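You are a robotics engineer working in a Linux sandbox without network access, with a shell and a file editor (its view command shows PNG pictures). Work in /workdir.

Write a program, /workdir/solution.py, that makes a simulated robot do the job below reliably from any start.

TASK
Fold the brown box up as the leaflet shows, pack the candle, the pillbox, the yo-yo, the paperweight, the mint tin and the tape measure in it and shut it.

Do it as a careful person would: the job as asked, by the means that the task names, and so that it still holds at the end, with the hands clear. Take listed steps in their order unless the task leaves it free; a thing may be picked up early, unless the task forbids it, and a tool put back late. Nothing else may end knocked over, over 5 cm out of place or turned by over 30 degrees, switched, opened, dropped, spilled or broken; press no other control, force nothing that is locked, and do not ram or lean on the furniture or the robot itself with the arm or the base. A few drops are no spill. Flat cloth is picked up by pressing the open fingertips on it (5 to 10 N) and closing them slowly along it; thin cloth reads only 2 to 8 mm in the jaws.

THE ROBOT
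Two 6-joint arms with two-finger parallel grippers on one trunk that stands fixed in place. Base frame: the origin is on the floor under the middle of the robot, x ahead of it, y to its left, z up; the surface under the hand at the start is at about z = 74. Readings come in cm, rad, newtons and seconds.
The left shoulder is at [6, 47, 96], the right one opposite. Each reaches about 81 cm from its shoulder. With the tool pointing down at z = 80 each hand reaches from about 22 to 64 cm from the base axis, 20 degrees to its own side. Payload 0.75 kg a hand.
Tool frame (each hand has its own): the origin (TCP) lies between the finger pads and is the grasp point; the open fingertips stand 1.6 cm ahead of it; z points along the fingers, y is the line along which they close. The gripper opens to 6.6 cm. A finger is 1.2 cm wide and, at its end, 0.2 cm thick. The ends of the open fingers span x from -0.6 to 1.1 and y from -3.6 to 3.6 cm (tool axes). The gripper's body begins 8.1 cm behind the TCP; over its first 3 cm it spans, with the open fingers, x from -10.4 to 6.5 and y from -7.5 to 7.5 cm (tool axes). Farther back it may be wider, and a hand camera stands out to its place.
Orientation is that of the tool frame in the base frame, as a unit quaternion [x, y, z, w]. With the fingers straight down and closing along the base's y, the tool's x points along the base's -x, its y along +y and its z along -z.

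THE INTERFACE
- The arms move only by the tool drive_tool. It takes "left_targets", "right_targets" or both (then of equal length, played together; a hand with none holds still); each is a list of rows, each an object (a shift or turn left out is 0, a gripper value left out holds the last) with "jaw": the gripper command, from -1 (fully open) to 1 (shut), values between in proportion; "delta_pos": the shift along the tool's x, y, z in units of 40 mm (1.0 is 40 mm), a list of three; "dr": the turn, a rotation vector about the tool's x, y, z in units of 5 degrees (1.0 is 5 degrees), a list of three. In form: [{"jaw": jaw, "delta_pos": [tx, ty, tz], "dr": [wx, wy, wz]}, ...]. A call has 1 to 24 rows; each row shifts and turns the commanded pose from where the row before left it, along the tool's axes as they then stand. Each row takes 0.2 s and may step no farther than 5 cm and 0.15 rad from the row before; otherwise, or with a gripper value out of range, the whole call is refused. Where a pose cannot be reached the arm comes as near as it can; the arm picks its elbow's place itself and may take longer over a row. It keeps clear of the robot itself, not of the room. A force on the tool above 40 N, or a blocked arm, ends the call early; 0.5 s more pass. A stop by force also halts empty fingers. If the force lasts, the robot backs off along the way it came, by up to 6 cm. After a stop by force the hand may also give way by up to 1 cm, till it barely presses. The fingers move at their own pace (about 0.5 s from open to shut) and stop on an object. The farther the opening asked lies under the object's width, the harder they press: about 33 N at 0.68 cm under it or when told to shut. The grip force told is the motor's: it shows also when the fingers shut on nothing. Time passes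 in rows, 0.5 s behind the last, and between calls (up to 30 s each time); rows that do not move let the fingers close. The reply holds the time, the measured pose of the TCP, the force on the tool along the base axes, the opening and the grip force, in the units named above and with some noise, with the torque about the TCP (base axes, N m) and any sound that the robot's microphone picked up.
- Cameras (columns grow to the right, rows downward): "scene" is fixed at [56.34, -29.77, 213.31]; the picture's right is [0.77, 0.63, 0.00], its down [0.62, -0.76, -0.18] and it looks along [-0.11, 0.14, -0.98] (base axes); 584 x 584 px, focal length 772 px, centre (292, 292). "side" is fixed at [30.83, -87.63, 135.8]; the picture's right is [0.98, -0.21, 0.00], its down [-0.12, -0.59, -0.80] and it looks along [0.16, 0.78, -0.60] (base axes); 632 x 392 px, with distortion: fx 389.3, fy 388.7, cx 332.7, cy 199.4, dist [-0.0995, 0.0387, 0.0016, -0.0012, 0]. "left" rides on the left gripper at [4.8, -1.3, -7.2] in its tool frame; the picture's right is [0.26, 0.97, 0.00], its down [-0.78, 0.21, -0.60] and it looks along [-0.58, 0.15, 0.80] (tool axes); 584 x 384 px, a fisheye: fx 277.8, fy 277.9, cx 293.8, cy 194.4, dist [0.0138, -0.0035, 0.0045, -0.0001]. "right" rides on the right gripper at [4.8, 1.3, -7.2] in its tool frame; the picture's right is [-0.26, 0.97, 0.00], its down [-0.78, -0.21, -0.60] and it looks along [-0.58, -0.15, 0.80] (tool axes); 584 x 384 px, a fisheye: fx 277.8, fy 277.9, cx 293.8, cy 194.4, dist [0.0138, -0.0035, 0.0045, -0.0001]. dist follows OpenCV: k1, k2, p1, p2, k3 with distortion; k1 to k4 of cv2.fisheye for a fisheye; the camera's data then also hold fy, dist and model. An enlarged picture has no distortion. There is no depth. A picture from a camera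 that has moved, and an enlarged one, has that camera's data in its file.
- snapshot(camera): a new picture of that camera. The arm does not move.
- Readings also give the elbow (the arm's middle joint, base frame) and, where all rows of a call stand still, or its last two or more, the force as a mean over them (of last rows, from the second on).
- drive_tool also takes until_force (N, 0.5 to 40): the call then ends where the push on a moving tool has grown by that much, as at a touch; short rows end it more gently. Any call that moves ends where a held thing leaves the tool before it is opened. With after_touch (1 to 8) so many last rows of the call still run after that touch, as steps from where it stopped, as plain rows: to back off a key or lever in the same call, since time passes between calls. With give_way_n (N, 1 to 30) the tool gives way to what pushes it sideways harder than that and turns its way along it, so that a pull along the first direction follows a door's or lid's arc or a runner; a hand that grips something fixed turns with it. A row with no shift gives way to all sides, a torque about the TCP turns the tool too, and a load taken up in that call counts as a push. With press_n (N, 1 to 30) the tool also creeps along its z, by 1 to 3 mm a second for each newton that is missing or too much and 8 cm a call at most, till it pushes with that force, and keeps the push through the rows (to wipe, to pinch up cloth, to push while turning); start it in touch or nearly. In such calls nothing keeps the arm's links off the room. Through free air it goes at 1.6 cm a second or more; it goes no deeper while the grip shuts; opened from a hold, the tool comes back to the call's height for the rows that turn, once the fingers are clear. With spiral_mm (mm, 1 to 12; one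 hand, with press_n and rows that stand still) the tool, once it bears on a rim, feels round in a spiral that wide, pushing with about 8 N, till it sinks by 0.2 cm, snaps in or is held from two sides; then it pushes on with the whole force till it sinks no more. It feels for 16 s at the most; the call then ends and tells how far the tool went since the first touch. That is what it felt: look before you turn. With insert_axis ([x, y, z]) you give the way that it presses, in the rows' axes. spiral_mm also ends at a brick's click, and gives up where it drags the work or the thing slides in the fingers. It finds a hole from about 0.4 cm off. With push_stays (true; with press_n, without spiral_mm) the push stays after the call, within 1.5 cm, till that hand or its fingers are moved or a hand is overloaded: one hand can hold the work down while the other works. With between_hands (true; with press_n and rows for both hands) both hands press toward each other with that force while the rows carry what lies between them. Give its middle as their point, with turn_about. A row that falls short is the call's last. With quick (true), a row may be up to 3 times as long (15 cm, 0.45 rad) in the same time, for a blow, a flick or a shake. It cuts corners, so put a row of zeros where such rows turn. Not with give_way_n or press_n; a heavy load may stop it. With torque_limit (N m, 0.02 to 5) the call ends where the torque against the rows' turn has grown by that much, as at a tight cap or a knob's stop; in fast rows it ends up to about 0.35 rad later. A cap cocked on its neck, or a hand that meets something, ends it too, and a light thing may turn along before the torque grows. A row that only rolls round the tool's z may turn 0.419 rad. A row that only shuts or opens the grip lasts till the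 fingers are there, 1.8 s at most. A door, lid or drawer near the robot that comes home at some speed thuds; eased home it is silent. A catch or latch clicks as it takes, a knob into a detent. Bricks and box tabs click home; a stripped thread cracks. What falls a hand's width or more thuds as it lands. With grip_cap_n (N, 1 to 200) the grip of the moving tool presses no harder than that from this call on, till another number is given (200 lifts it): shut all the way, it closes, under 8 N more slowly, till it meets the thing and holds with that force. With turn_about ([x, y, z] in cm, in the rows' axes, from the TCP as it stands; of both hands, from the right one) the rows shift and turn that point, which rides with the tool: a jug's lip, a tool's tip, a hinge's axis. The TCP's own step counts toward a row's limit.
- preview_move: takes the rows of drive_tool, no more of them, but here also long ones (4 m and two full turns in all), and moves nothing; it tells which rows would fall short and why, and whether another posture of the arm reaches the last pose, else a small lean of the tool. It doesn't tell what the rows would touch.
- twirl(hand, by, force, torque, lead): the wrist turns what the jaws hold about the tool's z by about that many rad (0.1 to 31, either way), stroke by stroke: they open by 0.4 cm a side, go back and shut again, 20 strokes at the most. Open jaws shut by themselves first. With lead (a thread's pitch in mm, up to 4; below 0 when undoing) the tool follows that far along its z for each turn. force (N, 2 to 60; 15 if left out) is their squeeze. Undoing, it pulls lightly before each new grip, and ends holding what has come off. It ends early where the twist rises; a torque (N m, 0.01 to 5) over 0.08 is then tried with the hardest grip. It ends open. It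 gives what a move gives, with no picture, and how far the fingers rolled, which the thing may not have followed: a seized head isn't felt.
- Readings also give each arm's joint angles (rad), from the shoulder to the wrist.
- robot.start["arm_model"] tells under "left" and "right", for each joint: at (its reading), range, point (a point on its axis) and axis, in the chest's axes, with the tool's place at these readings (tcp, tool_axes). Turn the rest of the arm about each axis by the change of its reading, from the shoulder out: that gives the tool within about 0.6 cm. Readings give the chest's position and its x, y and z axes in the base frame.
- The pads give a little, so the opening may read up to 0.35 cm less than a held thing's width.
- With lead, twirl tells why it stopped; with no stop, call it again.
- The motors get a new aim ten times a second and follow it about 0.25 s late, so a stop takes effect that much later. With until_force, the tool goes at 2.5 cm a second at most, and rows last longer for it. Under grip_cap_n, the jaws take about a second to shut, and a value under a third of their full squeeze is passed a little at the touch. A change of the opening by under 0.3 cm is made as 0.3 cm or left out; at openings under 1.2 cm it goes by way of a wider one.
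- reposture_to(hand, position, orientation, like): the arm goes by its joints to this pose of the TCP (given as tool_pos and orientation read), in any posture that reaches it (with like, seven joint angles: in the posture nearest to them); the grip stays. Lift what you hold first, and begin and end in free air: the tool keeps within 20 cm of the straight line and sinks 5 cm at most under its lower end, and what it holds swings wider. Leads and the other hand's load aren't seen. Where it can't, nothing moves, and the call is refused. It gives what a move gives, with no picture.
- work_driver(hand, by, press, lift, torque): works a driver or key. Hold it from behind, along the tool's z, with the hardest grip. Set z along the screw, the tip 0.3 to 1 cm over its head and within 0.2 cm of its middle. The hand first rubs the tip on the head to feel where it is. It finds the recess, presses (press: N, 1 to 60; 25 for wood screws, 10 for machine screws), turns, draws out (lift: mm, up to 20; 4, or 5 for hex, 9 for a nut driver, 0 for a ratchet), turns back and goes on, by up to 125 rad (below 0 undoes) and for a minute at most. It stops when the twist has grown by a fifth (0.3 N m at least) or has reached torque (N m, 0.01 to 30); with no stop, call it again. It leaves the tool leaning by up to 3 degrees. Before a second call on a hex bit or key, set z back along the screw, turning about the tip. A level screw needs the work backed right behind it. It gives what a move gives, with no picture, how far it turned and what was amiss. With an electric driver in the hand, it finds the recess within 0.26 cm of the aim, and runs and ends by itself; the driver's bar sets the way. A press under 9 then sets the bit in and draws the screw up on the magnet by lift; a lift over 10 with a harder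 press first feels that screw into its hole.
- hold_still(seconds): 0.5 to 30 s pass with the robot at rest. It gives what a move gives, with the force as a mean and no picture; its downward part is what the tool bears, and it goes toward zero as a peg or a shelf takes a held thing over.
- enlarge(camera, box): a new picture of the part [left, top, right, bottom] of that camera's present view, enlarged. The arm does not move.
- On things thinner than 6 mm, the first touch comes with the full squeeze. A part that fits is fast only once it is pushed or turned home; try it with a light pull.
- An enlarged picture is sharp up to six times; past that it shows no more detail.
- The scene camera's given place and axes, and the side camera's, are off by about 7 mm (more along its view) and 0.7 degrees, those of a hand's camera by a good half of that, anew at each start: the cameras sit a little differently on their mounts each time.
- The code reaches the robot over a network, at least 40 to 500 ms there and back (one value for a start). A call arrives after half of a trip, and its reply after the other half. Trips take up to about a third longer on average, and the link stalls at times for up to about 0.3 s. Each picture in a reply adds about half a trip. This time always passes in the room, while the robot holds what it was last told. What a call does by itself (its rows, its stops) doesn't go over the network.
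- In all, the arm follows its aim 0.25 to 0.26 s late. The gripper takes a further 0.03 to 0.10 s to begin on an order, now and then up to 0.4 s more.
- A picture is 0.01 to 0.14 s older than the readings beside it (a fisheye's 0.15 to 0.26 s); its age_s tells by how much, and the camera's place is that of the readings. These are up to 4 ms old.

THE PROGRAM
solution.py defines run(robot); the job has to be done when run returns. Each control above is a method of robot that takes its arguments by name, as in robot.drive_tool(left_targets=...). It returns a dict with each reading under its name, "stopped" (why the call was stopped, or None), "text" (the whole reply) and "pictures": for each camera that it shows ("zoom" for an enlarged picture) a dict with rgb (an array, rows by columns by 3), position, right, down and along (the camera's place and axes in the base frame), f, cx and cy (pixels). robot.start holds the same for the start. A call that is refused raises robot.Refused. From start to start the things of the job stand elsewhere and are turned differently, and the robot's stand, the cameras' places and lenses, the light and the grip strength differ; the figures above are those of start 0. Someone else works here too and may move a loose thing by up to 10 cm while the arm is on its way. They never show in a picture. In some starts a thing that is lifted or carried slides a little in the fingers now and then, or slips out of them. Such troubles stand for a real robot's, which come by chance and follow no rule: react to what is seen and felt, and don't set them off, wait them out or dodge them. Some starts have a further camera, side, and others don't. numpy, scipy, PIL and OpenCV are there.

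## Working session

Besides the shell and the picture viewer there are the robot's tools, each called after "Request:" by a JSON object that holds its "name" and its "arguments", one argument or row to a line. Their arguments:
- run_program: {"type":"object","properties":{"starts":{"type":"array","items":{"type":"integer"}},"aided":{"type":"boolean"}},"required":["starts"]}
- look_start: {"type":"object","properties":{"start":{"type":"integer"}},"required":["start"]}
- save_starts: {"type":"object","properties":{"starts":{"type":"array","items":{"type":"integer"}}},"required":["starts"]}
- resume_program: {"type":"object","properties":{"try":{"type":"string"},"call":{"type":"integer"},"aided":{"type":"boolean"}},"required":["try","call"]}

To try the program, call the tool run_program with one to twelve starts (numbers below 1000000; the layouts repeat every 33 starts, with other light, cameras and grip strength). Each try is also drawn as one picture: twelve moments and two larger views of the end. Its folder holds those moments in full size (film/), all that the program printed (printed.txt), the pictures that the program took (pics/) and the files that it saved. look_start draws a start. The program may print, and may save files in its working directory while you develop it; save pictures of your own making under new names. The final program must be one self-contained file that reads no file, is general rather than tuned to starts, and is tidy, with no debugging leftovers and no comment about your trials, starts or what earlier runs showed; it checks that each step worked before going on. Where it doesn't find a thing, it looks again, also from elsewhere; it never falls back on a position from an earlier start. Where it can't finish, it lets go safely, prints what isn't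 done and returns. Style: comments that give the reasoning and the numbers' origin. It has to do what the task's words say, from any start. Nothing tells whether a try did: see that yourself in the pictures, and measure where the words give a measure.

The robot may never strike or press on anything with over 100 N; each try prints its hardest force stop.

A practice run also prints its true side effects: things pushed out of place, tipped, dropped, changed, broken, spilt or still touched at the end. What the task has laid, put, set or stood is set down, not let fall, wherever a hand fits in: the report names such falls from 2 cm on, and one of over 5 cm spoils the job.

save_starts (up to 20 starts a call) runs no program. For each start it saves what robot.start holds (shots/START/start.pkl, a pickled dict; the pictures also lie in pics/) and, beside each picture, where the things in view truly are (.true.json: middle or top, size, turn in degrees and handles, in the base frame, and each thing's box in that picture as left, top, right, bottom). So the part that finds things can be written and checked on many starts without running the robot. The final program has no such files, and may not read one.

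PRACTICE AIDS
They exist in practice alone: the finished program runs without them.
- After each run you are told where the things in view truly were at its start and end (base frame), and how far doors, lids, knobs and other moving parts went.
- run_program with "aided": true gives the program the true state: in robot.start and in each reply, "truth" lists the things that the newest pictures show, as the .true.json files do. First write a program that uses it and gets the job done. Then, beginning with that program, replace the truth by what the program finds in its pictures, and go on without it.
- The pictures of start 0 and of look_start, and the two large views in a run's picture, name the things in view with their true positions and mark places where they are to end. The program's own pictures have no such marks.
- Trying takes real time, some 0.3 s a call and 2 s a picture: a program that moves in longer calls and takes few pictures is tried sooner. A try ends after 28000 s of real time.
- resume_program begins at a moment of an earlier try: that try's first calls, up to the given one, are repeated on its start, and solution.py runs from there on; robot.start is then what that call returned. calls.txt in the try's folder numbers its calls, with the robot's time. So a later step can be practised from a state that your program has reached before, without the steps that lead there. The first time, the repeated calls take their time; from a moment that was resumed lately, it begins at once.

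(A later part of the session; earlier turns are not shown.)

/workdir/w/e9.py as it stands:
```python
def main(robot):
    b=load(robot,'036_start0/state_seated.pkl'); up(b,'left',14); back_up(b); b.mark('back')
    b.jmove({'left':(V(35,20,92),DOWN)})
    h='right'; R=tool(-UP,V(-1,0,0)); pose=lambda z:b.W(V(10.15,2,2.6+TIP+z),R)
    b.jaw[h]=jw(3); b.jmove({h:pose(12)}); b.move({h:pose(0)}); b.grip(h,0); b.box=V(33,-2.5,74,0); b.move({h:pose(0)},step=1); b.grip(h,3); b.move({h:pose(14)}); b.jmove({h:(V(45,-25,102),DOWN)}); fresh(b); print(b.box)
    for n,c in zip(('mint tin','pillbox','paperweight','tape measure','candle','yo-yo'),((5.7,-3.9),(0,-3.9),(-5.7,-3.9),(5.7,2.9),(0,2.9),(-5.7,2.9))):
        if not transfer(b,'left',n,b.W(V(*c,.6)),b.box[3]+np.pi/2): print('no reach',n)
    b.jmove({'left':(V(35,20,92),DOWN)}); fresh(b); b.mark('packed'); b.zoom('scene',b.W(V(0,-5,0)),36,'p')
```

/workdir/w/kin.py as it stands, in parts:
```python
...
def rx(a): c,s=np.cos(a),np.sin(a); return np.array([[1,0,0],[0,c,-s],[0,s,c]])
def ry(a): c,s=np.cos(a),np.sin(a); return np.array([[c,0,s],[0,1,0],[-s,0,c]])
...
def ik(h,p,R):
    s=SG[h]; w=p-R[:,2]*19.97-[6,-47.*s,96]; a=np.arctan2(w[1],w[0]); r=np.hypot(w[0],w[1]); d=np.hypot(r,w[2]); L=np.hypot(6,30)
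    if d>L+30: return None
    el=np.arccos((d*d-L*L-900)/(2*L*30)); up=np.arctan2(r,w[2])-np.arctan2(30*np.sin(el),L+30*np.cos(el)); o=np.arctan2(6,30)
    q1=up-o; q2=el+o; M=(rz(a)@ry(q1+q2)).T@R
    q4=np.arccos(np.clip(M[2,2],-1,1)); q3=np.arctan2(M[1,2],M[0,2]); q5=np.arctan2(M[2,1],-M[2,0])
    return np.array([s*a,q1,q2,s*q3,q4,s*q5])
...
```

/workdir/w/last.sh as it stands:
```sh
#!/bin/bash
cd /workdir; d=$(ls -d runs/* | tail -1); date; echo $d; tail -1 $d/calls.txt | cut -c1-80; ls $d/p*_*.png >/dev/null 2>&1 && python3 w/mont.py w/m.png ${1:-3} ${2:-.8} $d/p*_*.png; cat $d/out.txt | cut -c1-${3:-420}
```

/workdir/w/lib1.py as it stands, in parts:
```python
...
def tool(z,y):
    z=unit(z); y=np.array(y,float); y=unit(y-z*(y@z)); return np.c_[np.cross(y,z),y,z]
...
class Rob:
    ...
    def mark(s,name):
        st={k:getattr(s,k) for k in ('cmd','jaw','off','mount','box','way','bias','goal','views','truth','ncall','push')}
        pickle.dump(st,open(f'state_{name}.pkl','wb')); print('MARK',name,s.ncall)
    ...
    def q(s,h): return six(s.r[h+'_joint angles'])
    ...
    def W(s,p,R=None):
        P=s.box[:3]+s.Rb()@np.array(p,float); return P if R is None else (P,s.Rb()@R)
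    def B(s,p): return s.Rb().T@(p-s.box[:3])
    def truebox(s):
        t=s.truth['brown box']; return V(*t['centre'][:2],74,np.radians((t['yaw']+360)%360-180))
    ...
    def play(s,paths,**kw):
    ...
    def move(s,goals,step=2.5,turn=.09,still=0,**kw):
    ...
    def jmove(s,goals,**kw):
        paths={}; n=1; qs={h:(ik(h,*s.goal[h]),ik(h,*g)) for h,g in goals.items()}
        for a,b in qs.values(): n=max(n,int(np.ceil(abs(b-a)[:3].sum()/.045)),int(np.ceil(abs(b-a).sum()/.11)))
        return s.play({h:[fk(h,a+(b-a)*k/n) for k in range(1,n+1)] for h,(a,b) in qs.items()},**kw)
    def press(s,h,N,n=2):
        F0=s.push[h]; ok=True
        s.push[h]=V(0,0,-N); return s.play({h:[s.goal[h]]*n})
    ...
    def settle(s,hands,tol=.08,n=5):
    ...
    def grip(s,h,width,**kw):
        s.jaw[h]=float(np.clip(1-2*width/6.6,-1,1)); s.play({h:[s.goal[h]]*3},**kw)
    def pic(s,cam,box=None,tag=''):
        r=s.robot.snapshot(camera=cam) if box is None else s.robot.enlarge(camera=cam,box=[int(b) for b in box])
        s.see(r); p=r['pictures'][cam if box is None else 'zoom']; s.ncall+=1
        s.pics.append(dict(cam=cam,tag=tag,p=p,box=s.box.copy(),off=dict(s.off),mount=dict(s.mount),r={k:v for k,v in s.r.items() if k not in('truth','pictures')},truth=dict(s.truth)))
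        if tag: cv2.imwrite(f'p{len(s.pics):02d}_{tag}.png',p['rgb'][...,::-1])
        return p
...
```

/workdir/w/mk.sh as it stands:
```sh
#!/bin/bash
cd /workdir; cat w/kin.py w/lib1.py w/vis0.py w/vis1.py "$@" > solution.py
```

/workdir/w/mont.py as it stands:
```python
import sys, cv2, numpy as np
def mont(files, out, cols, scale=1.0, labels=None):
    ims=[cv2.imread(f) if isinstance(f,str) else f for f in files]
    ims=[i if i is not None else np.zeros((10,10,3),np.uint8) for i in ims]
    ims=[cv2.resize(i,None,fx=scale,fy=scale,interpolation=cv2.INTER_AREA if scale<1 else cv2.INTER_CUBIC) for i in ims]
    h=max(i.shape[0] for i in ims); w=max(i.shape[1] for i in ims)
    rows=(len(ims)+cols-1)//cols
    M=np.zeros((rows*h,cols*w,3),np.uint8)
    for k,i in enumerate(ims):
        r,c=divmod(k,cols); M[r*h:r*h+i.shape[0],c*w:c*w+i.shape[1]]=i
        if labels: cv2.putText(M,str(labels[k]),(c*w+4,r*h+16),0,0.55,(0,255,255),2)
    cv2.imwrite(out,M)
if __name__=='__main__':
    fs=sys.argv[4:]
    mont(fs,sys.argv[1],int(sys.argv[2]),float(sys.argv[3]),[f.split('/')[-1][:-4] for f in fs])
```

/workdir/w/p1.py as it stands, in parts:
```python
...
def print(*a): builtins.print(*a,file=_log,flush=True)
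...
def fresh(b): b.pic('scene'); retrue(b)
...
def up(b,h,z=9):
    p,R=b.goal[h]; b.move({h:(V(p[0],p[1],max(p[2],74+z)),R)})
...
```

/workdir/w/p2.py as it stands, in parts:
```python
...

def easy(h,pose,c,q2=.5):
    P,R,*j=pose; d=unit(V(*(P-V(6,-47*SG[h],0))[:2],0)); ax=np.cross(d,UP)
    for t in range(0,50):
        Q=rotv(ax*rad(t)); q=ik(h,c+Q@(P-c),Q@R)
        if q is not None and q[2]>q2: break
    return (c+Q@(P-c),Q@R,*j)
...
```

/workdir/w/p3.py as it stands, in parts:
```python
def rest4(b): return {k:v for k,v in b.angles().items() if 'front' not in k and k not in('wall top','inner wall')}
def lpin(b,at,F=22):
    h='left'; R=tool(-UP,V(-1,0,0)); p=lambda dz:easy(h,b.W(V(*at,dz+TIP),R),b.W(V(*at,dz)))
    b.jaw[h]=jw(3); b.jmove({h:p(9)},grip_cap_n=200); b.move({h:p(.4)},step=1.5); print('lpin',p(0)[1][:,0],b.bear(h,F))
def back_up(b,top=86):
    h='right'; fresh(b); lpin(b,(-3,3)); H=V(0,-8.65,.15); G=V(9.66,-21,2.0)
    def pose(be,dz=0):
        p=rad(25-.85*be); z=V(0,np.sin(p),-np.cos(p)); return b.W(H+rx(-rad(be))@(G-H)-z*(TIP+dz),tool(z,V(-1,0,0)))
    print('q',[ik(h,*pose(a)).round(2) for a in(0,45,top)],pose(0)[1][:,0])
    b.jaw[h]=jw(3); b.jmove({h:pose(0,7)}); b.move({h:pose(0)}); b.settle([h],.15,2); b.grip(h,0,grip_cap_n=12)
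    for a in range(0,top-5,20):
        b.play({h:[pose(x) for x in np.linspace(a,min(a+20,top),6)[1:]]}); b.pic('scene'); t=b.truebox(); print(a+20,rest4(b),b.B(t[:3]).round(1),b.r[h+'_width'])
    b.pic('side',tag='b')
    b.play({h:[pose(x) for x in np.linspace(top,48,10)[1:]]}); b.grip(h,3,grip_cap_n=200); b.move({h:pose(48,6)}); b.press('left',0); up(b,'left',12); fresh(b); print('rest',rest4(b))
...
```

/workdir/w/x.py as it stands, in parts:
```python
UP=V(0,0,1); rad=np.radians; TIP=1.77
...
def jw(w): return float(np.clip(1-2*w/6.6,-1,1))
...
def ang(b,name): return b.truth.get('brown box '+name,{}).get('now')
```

Request:
{"name": "resume_program", "arguments": {
  "try": "036_start0",
  "call": 745,
  "aided": true
}}

```text
start 0: the program ran to its end; ended at 1044 s after 4 calls; force stops 0; side effects: none; picture: runs/037_start0/film.png
truly, at the start (base frame, cm): brown box middle [41.4, -15.2, 74.1], turned -172.0 degrees; candle middle [34.2, 22.2, 76.2], turned -90.0 degrees; brown box inside top [41.5, -15.3, 74.3], turned -172.0 degrees; pillbox middle [34.2, 13.2, 75.8], turned -90.0 degrees; yo-yo middle [43.2, 22.1, 76.2], turned -90.0 degrees; paperweight middle [43.2, 13.1, 75.9], turned -90.0 degrees; mint tin middle [52.2, 22.1, 75.7], turned -90.0 degrees; tape measure middle [51.9, 13.1, 75.7], turned -90.0 degrees; blue kit board middle [43.2, 17.6, 74.4], turned -90.0 degrees; brown box right front ear middle [27.7, -5.7, 74.1], turned to -0.0 degrees (shut 90.0, open 0.0); brown box wall top middle [39.7, -1.8, 74.1], turned to -0.0 degrees (shut 90.0, open 0.0); brown box front wall middle [40.0, -4.3, 74.1], turned to -0.0 degrees (shut 90.0, open 0.0); brown box inner wall middle [39.3, 0.8, 74.1], turned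 to 0.0 degrees (shut 90.0, open 0.0); brown box right side middle [29.1, -16.8, 74.1], turned to 0.0 degrees (shut 90.0, open 0.0); brown box left front ear middle [52.3, -2.4, 74.1], turned to -0.0 degrees (shut 90.0, open 0.0); brown box right back ear middle [30.6, -27.6, 74.1], turned to 0.0 degrees (shut 90.0, open 0.0)
truly, at the end (base frame, cm): brown box middle [38.7, -11.9, 74.2], turned 180.0 degrees; candle middle [34.2, 22.2, 76.2], turned -90.0 degrees; brown box inside top [38.7, -12.0, 74.3], turned 180.0 degrees; pillbox middle [38.0, 15.5, 75.8], turned -91.0 degrees; yo-yo middle [43.2, 22.1, 76.2], turned -90.0 degrees; paperweight middle [43.2, 13.1, 75.9], turned -90.0 degrees; mint tin middle [52.2, 22.1, 75.7], turned -90.0 degrees; tape measure middle [51.9, 13.1, 75.7], turned -90.0 degrees; brown box wall top middle [38.7, -3.5, 78.7], turned to 88.0 degrees (shut 90.0, open 0.0); brown box inner wall middle [38.7, -3.9, 76.5], turned to 91.1 degrees (shut 90.0, open 0.0); brown box front wall middle [38.7, -3.2, 76.4], turned to 89.3 degrees (shut 90.0, open 0.0); brown box right front ear middle [31.4, -3.5, 76.4], turned to 89.6 degrees (shut 90.0, open 0.0); brown box right side middle [28.5, -11.9, 76.4], turned to 89.9 degrees (shut 90.0, open 0.0); brown box right back ear middle [30.8, -21.2, 76.4], turned to 65.6 degrees (shut 90.0, open 0.0); brown box left front ear middle [46.0, -3.5, 76.4], turned to 89.6 degrees (shut 90.0, open 0.0); brown box left side middle [48.8, -11.9, 76.4], turned to 89.7 degrees (shut 90.0, open 0.0)
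truly, parts that move: brown box right front ear turns from 90 (shut) to 0 (open) degrees: -0 at the start, -0 to 90.1 on the way, 89.6 at the end; brown box wall top turns from 90 (shut) to 0 (open) degrees: -0 at the start, -0 to 98.5 on the way, 88 at the end; brown box front wall turns from 90 (shut) to 0 (open) degrees: -0 at the start, -0 to 90.7 on the way, 89.3 at the end; brown box inner wall turns from 90 (shut) to 0 (open) degrees: 0 at the start, 0 to 109.2 on the way, 91.1 at the end; brown box right side turns from 90 (shut) to 0 (open) degrees: 0 at the start, 0 to 90 on the way, 89.9 at the end; brown box left front ear turns from 90 (shut) to 0 (open) degrees: -0 at the start, -0 to 105.1 on the way, 89.6 at the end; brown box right back ear turns from 90 (shut) to 0 (open) degrees: 0 at the start, 0 to 65.8 on the way, 65.6 at the end; brown box back wall turns from 90 (shut) to 0 (open) degrees: 0.2 at the start, -1.1 to 0.2 on the way, -0 at the end
```

```bash
cd /workdir; w/last.sh 2 .9 420
```

```text
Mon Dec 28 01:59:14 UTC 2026
runs/037_start0
749 1043.6 s drive_tool
  ! stops so far: 5, the hardest at 40 N
  ! left hand out of reach, approached as far as the arm can: row 3 (row 3: the arm would meet the other arm; short by 0.7 cm and 0.0 rad)
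 ~~~~~~~^^^
  File "solution.py", line 503, in back_up
    h='right'; fresh(b); lpin(b,(-3,3)); H=V(0,-8.65,.15); G=V(9.66,-21,2.0)
                         ~~~~^^^^^^^^^^
  File "solution.py", line 501, in lpin
    b.jaw[h]=jw(3); b.jmove({h:p(9)},grip_cap_n=200); b.move({h:p(.4)},step=1.5); print('lpin',p(0)[1][:,0],b.bear(h,F))
                                                      ~~~~~~^^^^^^^^^^^^^^^^^^^^
  File "solution.py", line 114, in move
    return s.play(paths,**kw)
           ~~~~~~^^^^^^^^^^^^
  File "solution.py", line 100, in play
    if 'out of reach' in s.r['text']: raise ValueError('short')
                                      ^^^^^^^^^^^^^^^^^^^^^^^^^
ValueError: short
```

```bash
cd /workdir; sed -i "s/up(b,'left',14); back_up(b)/up(b,'left',14); b.jmove({'right':(V(45,-28,92),tool(-UP,V(-1,0,0)))}); back_up(b)/" w/e9.py; w/mk.sh w/x.py w/p1.py w/p2.py w/p3.py w/e9.py
```

```text
(no output)
```

Request:
{"name": "resume_program", "arguments": {
  "try": "036_start0",
  "call": 745,
  "aided": true
}}

```text
start 0: the program ran to its end; ended at 1056 s after 8 calls; force stops 0; side effects: favour box is still touched; picture: runs/038_start0/film.png
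truly, at the start (base frame, cm): brown box middle [41.4, -15.2, 74.1], turned -172.0 degrees; candle middle [34.2, 22.2, 76.2], turned -90.0 degrees; brown box inside top [41.5, -15.3, 74.3], turned -172.0 degrees; pillbox middle [34.2, 13.2, 75.8], turned -90.0 degrees; yo-yo middle [43.2, 22.1, 76.2], turned -90.0 degrees; paperweight middle [43.2, 13.1, 75.9], turned -90.0 degrees; mint tin middle [52.2, 22.1, 75.7], turned -90.0 degrees; tape measure middle [51.9, 13.1, 75.7], turned -90.0 degrees; blue kit board middle [43.2, 17.6, 74.4], turned -90.0 degrees; brown box right front ear middle [27.7, -5.7, 74.1], turned to -0.0 degrees (shut 90.0, open 0.0); brown box wall top middle [39.7, -1.8, 74.1], turned to -0.0 degrees (shut 90.0, open 0.0); brown box front wall middle [40.0, -4.3, 74.1], turned to -0.0 degrees (shut 90.0, open 0.0); brown box inner wall middle [39.3, 0.8, 74.1], turned to 0.0 degrees (shut 90.0, open 0.0); brown box right side middle [29.1, -16.8, 74.1], turned to 0.0 degrees (shut 90.0, open 0.0); brown box left front ear middle [52.3, -2.4, 74.1], turned to -0.0 degrees (shut 90.0, open 0.0); brown box right back ear middle [30.6, -27.6, 74.1], turned to 0.0 degrees (shut 90.0, open 0.0)
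truly, at the end (base frame, cm): brown box middle [38.7, -11.9, 74.1], turned 180.0 degrees; candle middle [34.2, 22.2, 76.2], turned -90.0 degrees; brown box inside top [38.7, -12.0, 74.3], turned 180.0 degrees; pillbox middle [38.0, 15.5, 75.8], turned -91.0 degrees; yo-yo middle [43.2, 22.1, 76.2], turned -90.0 degrees; paperweight middle [43.2, 13.1, 75.9], turned -90.0 degrees; mint tin middle [52.2, 22.1, 75.7], turned -90.0 degrees; tape measure middle [51.9, 13.1, 75.7], turned -90.0 degrees; brown box inner wall middle [38.7, -3.9, 76.5], turned to 91.1 degrees (shut 90.0, open 0.0); brown box front wall middle [38.7, -3.2, 76.4], turned to 89.3 degrees (shut 90.0, open 0.0); brown box wall top middle [38.7, -3.5, 78.7], turned to 88.0 degrees (shut 90.0, open 0.0); brown box right side middle [28.5, -11.9, 76.4], turned to 89.9 degrees (shut 90.0, open 0.0); brown box left front ear middle [46.0, -3.5, 76.4], turned to 89.6 degrees (shut 90.0, open 0.0); brown box right back ear middle [30.8, -21.2, 76.4], turned to 65.6 degrees (shut 90.0, open 0.0); brown box left side middle [48.8, -11.9, 76.4], turned to 89.7 degrees (shut 90.0, open 0.0); brown box back wall middle [38.7, -22.8, 74.2], turned to 0.0 degrees (shut 90.0, open 0.0)
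truly, parts that move: brown box right front ear turns from 90 (shut) to 0 (open) degrees: -0 at the start, -0 to 89.6 on the way, 89.6 at the end; brown box wall top turns from 90 (shut) to 0 (open) degrees: -0 at the start, -0 to 88 on the way, 88 at the end; brown box front wall turns from 90 (shut) to 0 (open) degrees: -0 at the start, -0 to 89.3 on the way, 89.3 at the end; brown box inner wall turns from 90 (shut) to 0 (open) degrees: 0 at the start, 0 to 91.1 on the way, 91.1 at the end; brown box right side turns from 90 (shut) to 0 (open) degrees: 0 at the start, 0 to 89.9 on the way, 89.9 at the end; brown box left front ear turns from 90 (shut) to 0 (open) degrees: -0 at the start, -0 to 89.6 on the way, 89.6 at the end; brown box right back ear turns from 90 (shut) to 0 (open) degrees: 0 at the start, 0 to 65.6 on the way, 65.6 at the end; brown box back wall turns from 90 (shut) to 0 (open) degrees: -0 at the start, -0 to -0 on the way, 0 at the end
```

```bash
cd /workdir; w/last.sh 2 .9 420
```

```text
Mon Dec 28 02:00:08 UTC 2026
runs/038_start0
753 1056.1 s drive_tool
  ! stops so far: 5, the hardest at 40 N
  ! left hand out of reach, approached as far as the arm can: row 1 (row 1: joint 2 at its end (1 is at the shoulder); short by 1.9 cm and 0.035 rad)
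   ~~~~^^^^^^^^^^
  File "solution.py", line 501, in lpin
    b.jaw[h]=jw(3); b.jmove({h:p(9)},grip_cap_n=200); b.move({h:p(.4)},step=1.5); print('lpin',p(0)[1][:,0],b.bear(h,F))
                                                                                                            ~~~~~~^^^^^
  File "solution.py", line 127, in bear
    s.push[h]=s.push[h]-V(0,0,min(e,15)*.9); s.play({h:[s.goal[h]]*2}); o.append(s.r[h+'_ft_force'][2])
                                             ~~~~~~^^^^^^^^^^^^^^^^^^^
  File "solution.py", line 100, in play
    if 'out of reach' in s.r['text']: raise ValueError('short')
                                      ^^^^^^^^^^^^^^^^^^^^^^^^^
ValueError: short
```

```bash
cd /workdir; sed -i "s/def easy(h,pose,c,q2=.5)/def easy(h,pose,c,q1=1.16)/; s/if q is not None and q\[2\]>q2: break/if q is not None and q[2]>.5 and q[1]<q1: break/" w/p2.py; sed -i "s/b.W(V(\*at,dz)))$/b.W(V(*at,dz)),1.08)/" w/p3.py; grep -n "easy" w/p3.py; python3 - <<'E'
import sys; sys.path.insert(0,'/workdir/w')
from kin import *
for t in (0,10,20,30):
    o=[]
    for r in (54,56,58,60,62,64,66,68,70):
        R=np.diag([-1.,1,-1]); R=ry(-np.radians(t))@R; P=np.array([6+r,-47,74.4])-R[:,2]*1.77; q=ik('right',P,R); o.append(None if q is None else (r,round(q[1],2),round(q[2],2)))
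    print(t,[(a[0],float(a[1]),float(a[2])) for a in o if a])
E
w/mk.sh w/x.py w/p1.py w/p2.py w/p3.py w/e9.py
```

```text
3:    h='left'; R=tool(-UP,V(-1,0,0)); p=lambda dz:easy(h,b.W(V(*at,dz+TIP),R),b.W(V(*at,dz)),1.08)
0 [(54, 0.9, 1.14), (56, 0.98, 0.98), (58, 1.08, 0.78), (60, 1.23, 0.48)]
10 [(54, 0.79, 1.38), (56, 0.85, 1.26), (58, 0.92, 1.12), (60, 1.0, 0.96), (62, 1.1, 0.76), (64, 1.27, 0.42)]
20 [(54, 0.71, 1.59), (56, 0.76, 1.48), (58, 0.82, 1.36), (60, 0.88, 1.24), (62, 0.95, 1.1), (64, 1.03, 0.93), (66, 1.14, 0.72), (68, 1.37, 0.25)]
30 [(54, 0.67, 1.75), (56, 0.71, 1.65), (58, 0.76, 1.55), (60, 0.81, 1.44), (62, 0.87, 1.33), (64, 0.93, 1.2), (66, 1.0, 1.05), (68, 1.09, 0.87), (70, 1.21, 0.63)]
```

Request:
{"name": "resume_program", "arguments": {
  "try": "036_start0",
  "call": 745,
  "aided": true
}}

```text
start 0: the program ran to its end; ended at 1057 s after 9 calls; force stops 0; side effects: favour box is still touched; picture: runs/039_start0/film.png
truly, at the start (base frame, cm): brown box middle [41.4, -15.2, 74.1], turned -172.0 degrees; candle middle [34.2, 22.2, 76.2], turned -90.0 degrees; brown box inside top [41.5, -15.3, 74.3], turned -172.0 degrees; pillbox middle [34.2, 13.2, 75.8], turned -90.0 degrees; yo-yo middle [43.2, 22.1, 76.2], turned -90.0 degrees; paperweight middle [43.2, 13.1, 75.9], turned -90.0 degrees; mint tin middle [52.2, 22.1, 75.7], turned -90.0 degrees; tape measure middle [51.9, 13.1, 75.7], turned -90.0 degrees; blue kit board middle [43.2, 17.6, 74.4], turned -90.0 degrees; brown box right front ear middle [27.7, -5.7, 74.1], turned to -0.0 degrees (shut 90.0, open 0.0); brown box wall top middle [39.7, -1.8, 74.1], turned to -0.0 degrees (shut 90.0, open 0.0); brown box front wall middle [40.0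, -4.3, 74.1], turned to -0.0 degrees (shut 90.0, open 0.0); brown box inner wall middle [39.3, 0.8, 74.1], turned to 0.0 degrees (shut 90.0, open 0.0); brown box right side middle [29.1, -16.8, 74.1], turned to 0.0 degrees (shut 90.0, open 0.0); brown box left front ear middle [52.3, -2.4, 74.1], turned to -0.0 degrees (shut 90.0, open 0.0); brown box right back ear middle [30.6, -27.6, 74.1], turned to 0.0 degrees (shut 90.0, open 0.0)
truly, at the end (base frame, cm): brown box middle [38.8, -12.1, 74.1], turned 180.0 degrees; candle middle [34.2, 22.2, 76.2], turned -90.0 degrees; brown box inside top [38.8, -12.3, 74.3], turned 180.0 degrees; pillbox middle [38.0, 15.5, 75.8], turned -91.0 degrees; yo-yo middle [43.2, 22.1, 76.2], turned -90.0 degrees; paperweight middle [43.2, 13.1, 75.9], turned -90.0 degrees; mint tin middle [52.2, 22.1, 75.7], turned -90.0 degrees; tape measure middle [51.9, 13.1, 75.7], turned -90.0 degrees; brown box inner wall middle [38.8, -4.1, 76.5], turned to 91.1 degrees (shut 90.0, open 0.0); brown box front wall middle [38.8, -3.4, 76.4], turned to 89.3 degrees (shut 90.0, open 0.0); brown box wall top middle [38.8, -3.7, 78.7], turned to 88.0 degrees (shut 90.0, open 0.0); brown box right side middle [28.6, -12.1, 76.4], turned to 89.9 degrees (shut 90.0, open 0.0); brown box left front ear middle [46.1, -3.8, 76.4], turned to 89.6 degrees (shut 90.0, open 0.0); brown box right back ear middle [30.9, -21.5, 76.4], turned to 65.6 degrees (shut 90.0, open 0.0); brown box left side middle [48.9, -12.1, 76.4], turned to 89.7 degrees (shut 90.0, open 0.0); brown box back wall middle [38.8, -23.0, 74.1], turned to 0.0 degrees (shut 90.0, open 0.0)
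truly, parts that move: brown box right front ear turns from 90 (shut) to 0 (open) degrees: -0 at the start, -0 to 89.6 on the way, 89.6 at the end; brown box wall top turns from 90 (shut) to 0 (open) degrees: -0 at the start, -0 to 88 on the way, 88 at the end; brown box front wall turns from 90 (shut) to 0 (open) degrees: -0 at the start, -0 to 89.3 on the way, 89.3 at the end; brown box inner wall turns from 90 (shut) to 0 (open) degrees: 0 at the start, 0 to 91.1 on the way, 91.1 at the end; brown box right side turns from 90 (shut) to 0 (open) degrees: 0 at the start, 0 to 89.9 on the way, 89.9 at the end; brown box left front ear turns from 90 (shut) to 0 (open) degrees: -0 at the start, -0 to 89.6 on the way, 89.6 at the end; brown box right back ear turns from 90 (shut) to 0 (open) degrees: 0 at the start, 0 to 65.6 on the way, 65.6 at the end; brown box back wall turns from 90 (shut) to 0 (open) degrees: -0 at the start, -0 to -0 on the way, 0 at the end
```

```bash
cd /workdir; w/last.sh 2 .9 420
```

```text
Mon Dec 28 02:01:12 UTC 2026
runs/039_start0
754 1057.4 s drive_tool
  ! stops so far: 5, the hardest at 40 N
lpin [-0.02 -0.97  0.24] bear[10. 17. 21.]:20
Traceback (most recent call last):
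  File "solution.py", line 390, in run
    try: main(robot)
         ~~~~^^^^^^^
  File "solution.py", line 530, in main
    b=load(robot,'036_start0/state_seated.pkl'); up(b,'left',14); b.jmove({'right':(V(45,-28,92),tool(-UP,V(-1,0,0)))}); back_up(b); b.mark('back')
                                                                                                                         ~~~~~~~^^^
  File "solution.py", line 506, in back_up
    print('q',[ik(h,*pose(a)).round(2) for a in(0,45,top)],pose(0)[1][:,0])
               ^^^^^^^^^^^^^^^^^^^^
AttributeError: 'NoneType' object has no attribute 'round'
```

```bash
cd /workdir; python3 - <<'E'
s=open('/workdir/w/p3.py').read()
a=s.index("def back_up("); e=s.index("ITEMS=")
s=s[:a]+'''def lidpt(s,be,ga,n=0):
    a,c=rad(be),rad(be+ga); y=-8.65-4.57*np.cos(a)-s*np.cos(c)-n*np.sin(c); z=.15+4.57*np.sin(a)+s*np.sin(c)-n*np.cos(c); return V(0,y,z)
def pusher(b,P,pitch):
    p=rad(pitch); z=V(0,np.sin(p),-np.cos(p)); R=tool(z,V(1,0,0)); return b.W(P-z*TIP-R[:,0]*.3,R)
def back_up(b,top=55):
    h='right'; fresh(b); lpin(b,(-3,3)); H=V(0,-8.65,.15); G=V(0,-29.4,1.8)
    def pose(be,dz=0):
        Q=rx(-rad(be)); z=Q@rx(-rad(5))@-UP; return b.W(H+Q@(G-H)-z*(TIP+dz),tool(z,V(0,1,0)))
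    print('q',[ik(h,*pose(a)).round(2) for a in(0,25,top)],pose(0)[1][:,0])
    b.jaw[h]=jw(3); b.jmove({h:pose(0,7)}); b.move({h:pose(0)}); b.settle([h],.15,2); b.grip(h,0,grip_cap_n=12)
    for a in range(0,top-5,28):
        b.play({h:[pose(x) for x in np.linspace(a,min(a+28,top),8)[1:]]}); b.pic('scene'); t=b.truebox(); print(a+28,rest4(b),b.B(t[:3]).round(1),b.r[h+'_width'])
    b.play({h:[pose(x) for x in np.linspace(top,27,7)[1:]]}); b.grip(h,3,grip_cap_n=200); b.move({h:pose(27,6)}); b.pic('scene'); print('rest',rest4(b)); b.mark('lifted')
    be=ang(b,'back wall'); b.jaw[h]=jw(4); E=lidpt(16.3,be,0)
    b.jmove({h:pusher(b,E+V(0,-5,5),55)}); b.move({h:pusher(b,E+V(0,-3,-3),60)}); b.move({h:pusher(b,E+V(0,.7,-3),60)})
    for a in (be+5,45,60,75,88):
        b.move({h:pusher(b,lidpt(13,a,0,.5),60 if a<70 else 50)},step=1.5); b.pic('scene'); print(a,rest4(b))
    b.pic('side',tag='b')
    for a in (70,50,38): b.move({h:pusher(b,lidpt(13,a,0,.5),60)})
    b.move({h:pusher(b,lidpt(13,38,0,.5)+V(0,-7,0),55)}); b.move({h:pusher(b,lidpt(13,38,0,.5)+V(0,-8,10),20)})
    b.press('left',0); up(b,'left',12); fresh(b); print('rest',rest4(b))
'''+s[e:]
open('/workdir/w/p3.py','w').write(s)
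E
w/mk.sh w/x.py w/p1.py w/p2.py w/p3.py w/e9.py
```

```text
(no output)
```

Request:
{"name": "resume_program", "arguments": {
  "try": "036_start0",
  "call": 745,
  "aided": true
}}

```text
start 0: the program ran to its end; ended at 1118 s after 47 calls; force stops 3, the hardest at 52 N; side effects: none; picture: runs/040_start0/film.png
truly, at the start (base frame, cm): brown box middle [41.4, -15.2, 74.1], turned -172.0 degrees; candle middle [34.2, 22.2, 76.2], turned -90.0 degrees; brown box inside top [41.5, -15.3, 74.3], turned -172.0 degrees; pillbox middle [34.2, 13.2, 75.8], turned -90.0 degrees; yo-yo middle [43.2, 22.1, 76.2], turned -90.0 degrees; paperweight middle [43.2, 13.1, 75.9], turned -90.0 degrees; mint tin middle [52.2, 22.1, 75.7], turned -90.0 degrees; tape measure middle [51.9, 13.1, 75.7], turned -90.0 degrees; blue kit board middle [43.2, 17.6, 74.4], turned -90.0 degrees; brown box right front ear middle [27.7, -5.7, 74.1], turned to -0.0 degrees (shut 90.0, open 0.0); brown box wall top middle [39.7, -1.8, 74.1], turned to -0.0 degrees (shut 90.0, open 0.0); brown box front wall middle [40.0, -4.3, 74.1], turned to -0.0 degrees (shut 90.0, open 0.0); brown box inner wall middle [39.3, 0.8, 74.1], turned to 0.0 degrees (shut 90.0, open 0.0); brown box right side middle [29.1, -16.8, 74.1], turned to 0.0 degrees (shut 90.0, open 0.0); brown box left front ear middle [52.3, -2.4, 74.1], turned to -0.0 degrees (shut 90.0, open 0.0); brown box right back ear middle [30.6, -27.6, 74.1], turned to 0.0 degrees (shut 90.0, open 0.0)
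truly, at the end (base frame, cm): brown box middle [38.9, -8.2, 74.1], turned -178.0 degrees; candle middle [34.2, 22.2, 76.2], turned -90.0 degrees; brown box inside top [38.9, -8.4, 74.3], turned -178.0 degrees; pillbox middle [38.0, 15.5, 75.8], turned -91.0 degrees; yo-yo middle [43.2, 22.1, 76.2], turned -90.0 degrees; paperweight middle [43.2, 13.1, 75.9], turned -90.0 degrees; mint tin middle [52.2, 22.1, 75.7], turned -90.0 degrees; tape measure middle [51.9, 13.1, 75.7], turned -90.0 degrees; brown box lid flap middle [39.8, -34.0, 84.9], turned to 83.1 degrees (shut 90.0, open 0.0); blue kit board middle [43.2, 17.6, 74.4], turned -90.0 degrees; brown box lid middle [39.6, -28.1, 78.7], turned to 34.2 degrees (shut 90.0, open 0.0); brown box right lid wing middle [30.0, -27.7, 80.3], turned to 93.8 degrees (shut 90.0, open 0.0); brown box wall top middle [38.7, 0.1, 78.7], turned to 88.0 degrees (shut 90.0, open 0.0); brown box left lid wing middle [49.4, -27.1, 80.3], turned to 85.6 degrees (shut 90.0, open 0.0); brown box front wall middle [38.7, 0.5, 76.4], turned to 89.3 degrees (shut 90.0, open 0.0); brown box inner wall middle [38.7, -0.3, 76.5], turned to 91.1 degrees (shut 90.0, open 0.0)
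truly, parts that move: brown box right front ear turns from 90 (shut) to 0 (open) degrees: -0 at the start, -0 to 89.6 on the way, 89.6 at the end; brown box wall top turns from 90 (shut) to 0 (open) degrees: -0 at the start, -0 to 88 on the way, 88 at the end; brown box front wall turns from 90 (shut) to 0 (open) degrees: -0 at the start, -0 to 89.3 on the way, 89.3 at the end; brown box inner wall turns from 90 (shut) to 0 (open) degrees: 0 at the start, 0 to 91.1 on the way, 91.1 at the end; brown box right side turns from 90 (shut) to 0 (open) degrees: 0 at the start, 0 to 89.9 on the way, 89.2 at the end; brown box left front ear turns from 90 (shut) to 0 (open) degrees: -0 at the start, -0 to 89.6 on the way, 89.6 at the end; brown box right back ear turns from 90 (shut) to 0 (open) degrees: 0 at the start, 0 to 65.9 on the way, 65.7 at the end; brown box back wall turns from 90 (shut) to 0 (open) degrees: -0 at the start, -0 to -0 on the way, -0 at the end
```

```bash
cd /workdir; w/last.sh 2 .9 420
```

```text
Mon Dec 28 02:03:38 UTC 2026
runs/040_start0
792 1117.9 s drive_tool
  ! stops so far: 5, the hardest at 40 N
lpin [-0.02 -0.97  0.24] bear[10. 18. 20.]:19
q [array([ 0.23,  0.36,  2.17, -0.14,  0.64,  0.34]), array([ 0.53,  0.31,  1.97, -0.48,  1.19,  0.79]), array([ 0.82,  0.58,  1.51, -0.67,  1.88,  0.9 ])] [-1.  0.  0.]
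28 {'-side': 89.4, '-back ear': 65.6, '+side': 89.7, 'lid': 26.9, '+back ear': 61.6, '-lid wing': 93.8, '+lid wing': 85.6, 'lid flap': 87.9} [ 0.2 -0.1  0. ] 0.22
56 {'-side': 89.2, '-back ear': 65.6, '+side': 89.7, 'lid': 54.4, '+back ear': 61.6, '-lid wing': 93.8, '+lid wing': 85.6, 'lid flap': 80.0} [ 0.2 -0.1  0. ] 0.26
rest {'-side': 89.2, '-back ear': 65.9, '+side': 89.7, 'lid': 18.4, '+back ear': 61.6, '-lid wing': 93.8, '+lid wing': 85.6, 'lid flap': 86.3}
MARK lifted 767
  ! stops so far: 6, the hardest at 40 N
  ! stopped in row 3 (right hand): the force on the tool passed its limit at 40 N (the readings are from after the stop); the commanded pose is now the measured one
STOP stopped in row 3 (right hand): the force on the tool passed its limit at 40 N (the readings are from after the stop); the commanded pose is now the measured one
  ! stops so far: 7, the hardest at 48 N
  ! stopped in row 3 (right hand): the force on the tool passed its limit at 48 N (the readings are from after the stop); the commanded pose is now the measured one
STOP stopped in row 3 (right hand): the force on the tool passed its limit at 48 N (the readings are from after the stop); the commanded pose is now the measured one
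  ! stops so far: 8, the hardest at 52 N
  ! stopped in row 5 (right hand): the force on the tool passed its limit at 52 N (the readings are from after the stop); the commanded pose is now the measured one
STOP stopped in row 5 (right hand): the force on the tool passed its limit at 52 N (the readings are from after the stop); the commanded pose is now the measured one
5.0 {'-side': 89.2, '-back ear': 65.9, '+side': 89.7, 'lid': 10.4, '+back ear': 61.6, '-lid wing': 93.8, '+lid wing': 85.6, 'lid flap': 73.3}
45 {'-side': 89.2, '-back ear': 65.8, '+side': 89.7, 'lid': 41.7, '+back ear': 61.6, '-lid wing': 93.8, '+lid wing': 85.6, 'lid flap': 81.0}
60 {'-side': 89.2, '-back ear': 65.8, '+side': 89.7, 'lid': 54.3, '+back ear': 61.6, '-lid wing': 93.8, '+lid wing': 85.6, 'lid flap': 81.0}
75 {'-side': 89.2, '-back ear': 65.8, '+side': 89.7, 'lid': 69.2, '+back ear': 61.6, '-lid wing': 93.8, '+lid wing': 85.6, 'lid flap': 81.0}
88 {'-side': 89.2, '-back ear': 65.8, '+side': 89.7, 'lid': 82.7, '+back ear': 61.6, '-lid wing': 93.8, '+lid wing': 85.6, 'lid flap': 81.0}
rest {'-side': 89.2, '-back ear': 65.7, '+side': 89.0, 'lid': 34.2, '+back ear': 61.6, '-lid wing': 93.8, '+lid wing': 85.6, 'lid flap': 83.1}
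MARK back 790
Traceback (most recent call last):
  File "solution.py", line 390, in run
    try: main(robot)
         ~~~~^^^^^^^
  File "solution.py", line 544, in main
    b.jaw[h]=jw(3); b.jmove({h:pose(12)}); b.move({h:pose(0)}); b.grip(h,0); b.box=V(33,-2.5,74,0); b.move({h:pose(0)},step=1); b.grip(h,3); b.move({h:pose(14)}); b.jmove({h:(V(45,-25,102),DOWN)}); fresh(b); print(b.box)
                    ~~~~~~~^^^^^^^^^^^^^^
  File "solution.py", line 117, in jmove
    for a,b in qs.values(): n=max(n,int(np.ceil(abs(b-a)[:3].sum()/.045)),int(np.ceil(abs(b-a).sum()/.11)))
                                                    ~^~
TypeError: unsupported operand type(s) for -: 'NoneType' and 'float'
```

```bash
cd /workdir; ls; wc -l w/*.py; cat w/mk.sh w/last.sh
```

```text
pics
runs
shots
solution.py
start0
w
   33 w/cal1.py
   19 w/e1.py
    8 w/e10.py
   22 w/e2.py
   19 w/e3.py
   21 w/e4.py
   16 w/e5.py
   20 w/e6.py
   18 w/e7.py
    9 w/e8.py
    8 w/e9.py
   13 w/fing.py
   38 w/fit1.py
   15 w/fr1.py
   26 w/kin.py
   45 w/lib0.py
  147 w/lib1.py
   17 w/map.py
   15 w/mont.py
   33 w/outl.py
   78 w/p1.py
  105 w/p2.py
  105 w/p2_front_ok.py
   42 w/p3.py
   15 w/rect0.py
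   15 w/t1.py
   18 w/t2.py
   79 w/vis0.py
   23 w/vis1.py
   39 w/x.py
 1061 total
#!/bin/bash
cd /workdir; cat w/kin.py w/lib1.py w/vis0.py w/vis1.py "$@" > solution.py
#!/bin/bash
cd /workdir; d=$(ls -d runs/* | tail -1); date; echo $d; tail -1 $d/calls.txt | cut -c1-80; ls $d/p*_*.png >/dev/null 2>&1 && python3 w/mont.py w/m.png ${1:-3} ${2:-.8} $d/p*_*.png; cat $d/out.txt | cut -c1-${3:-420}
```

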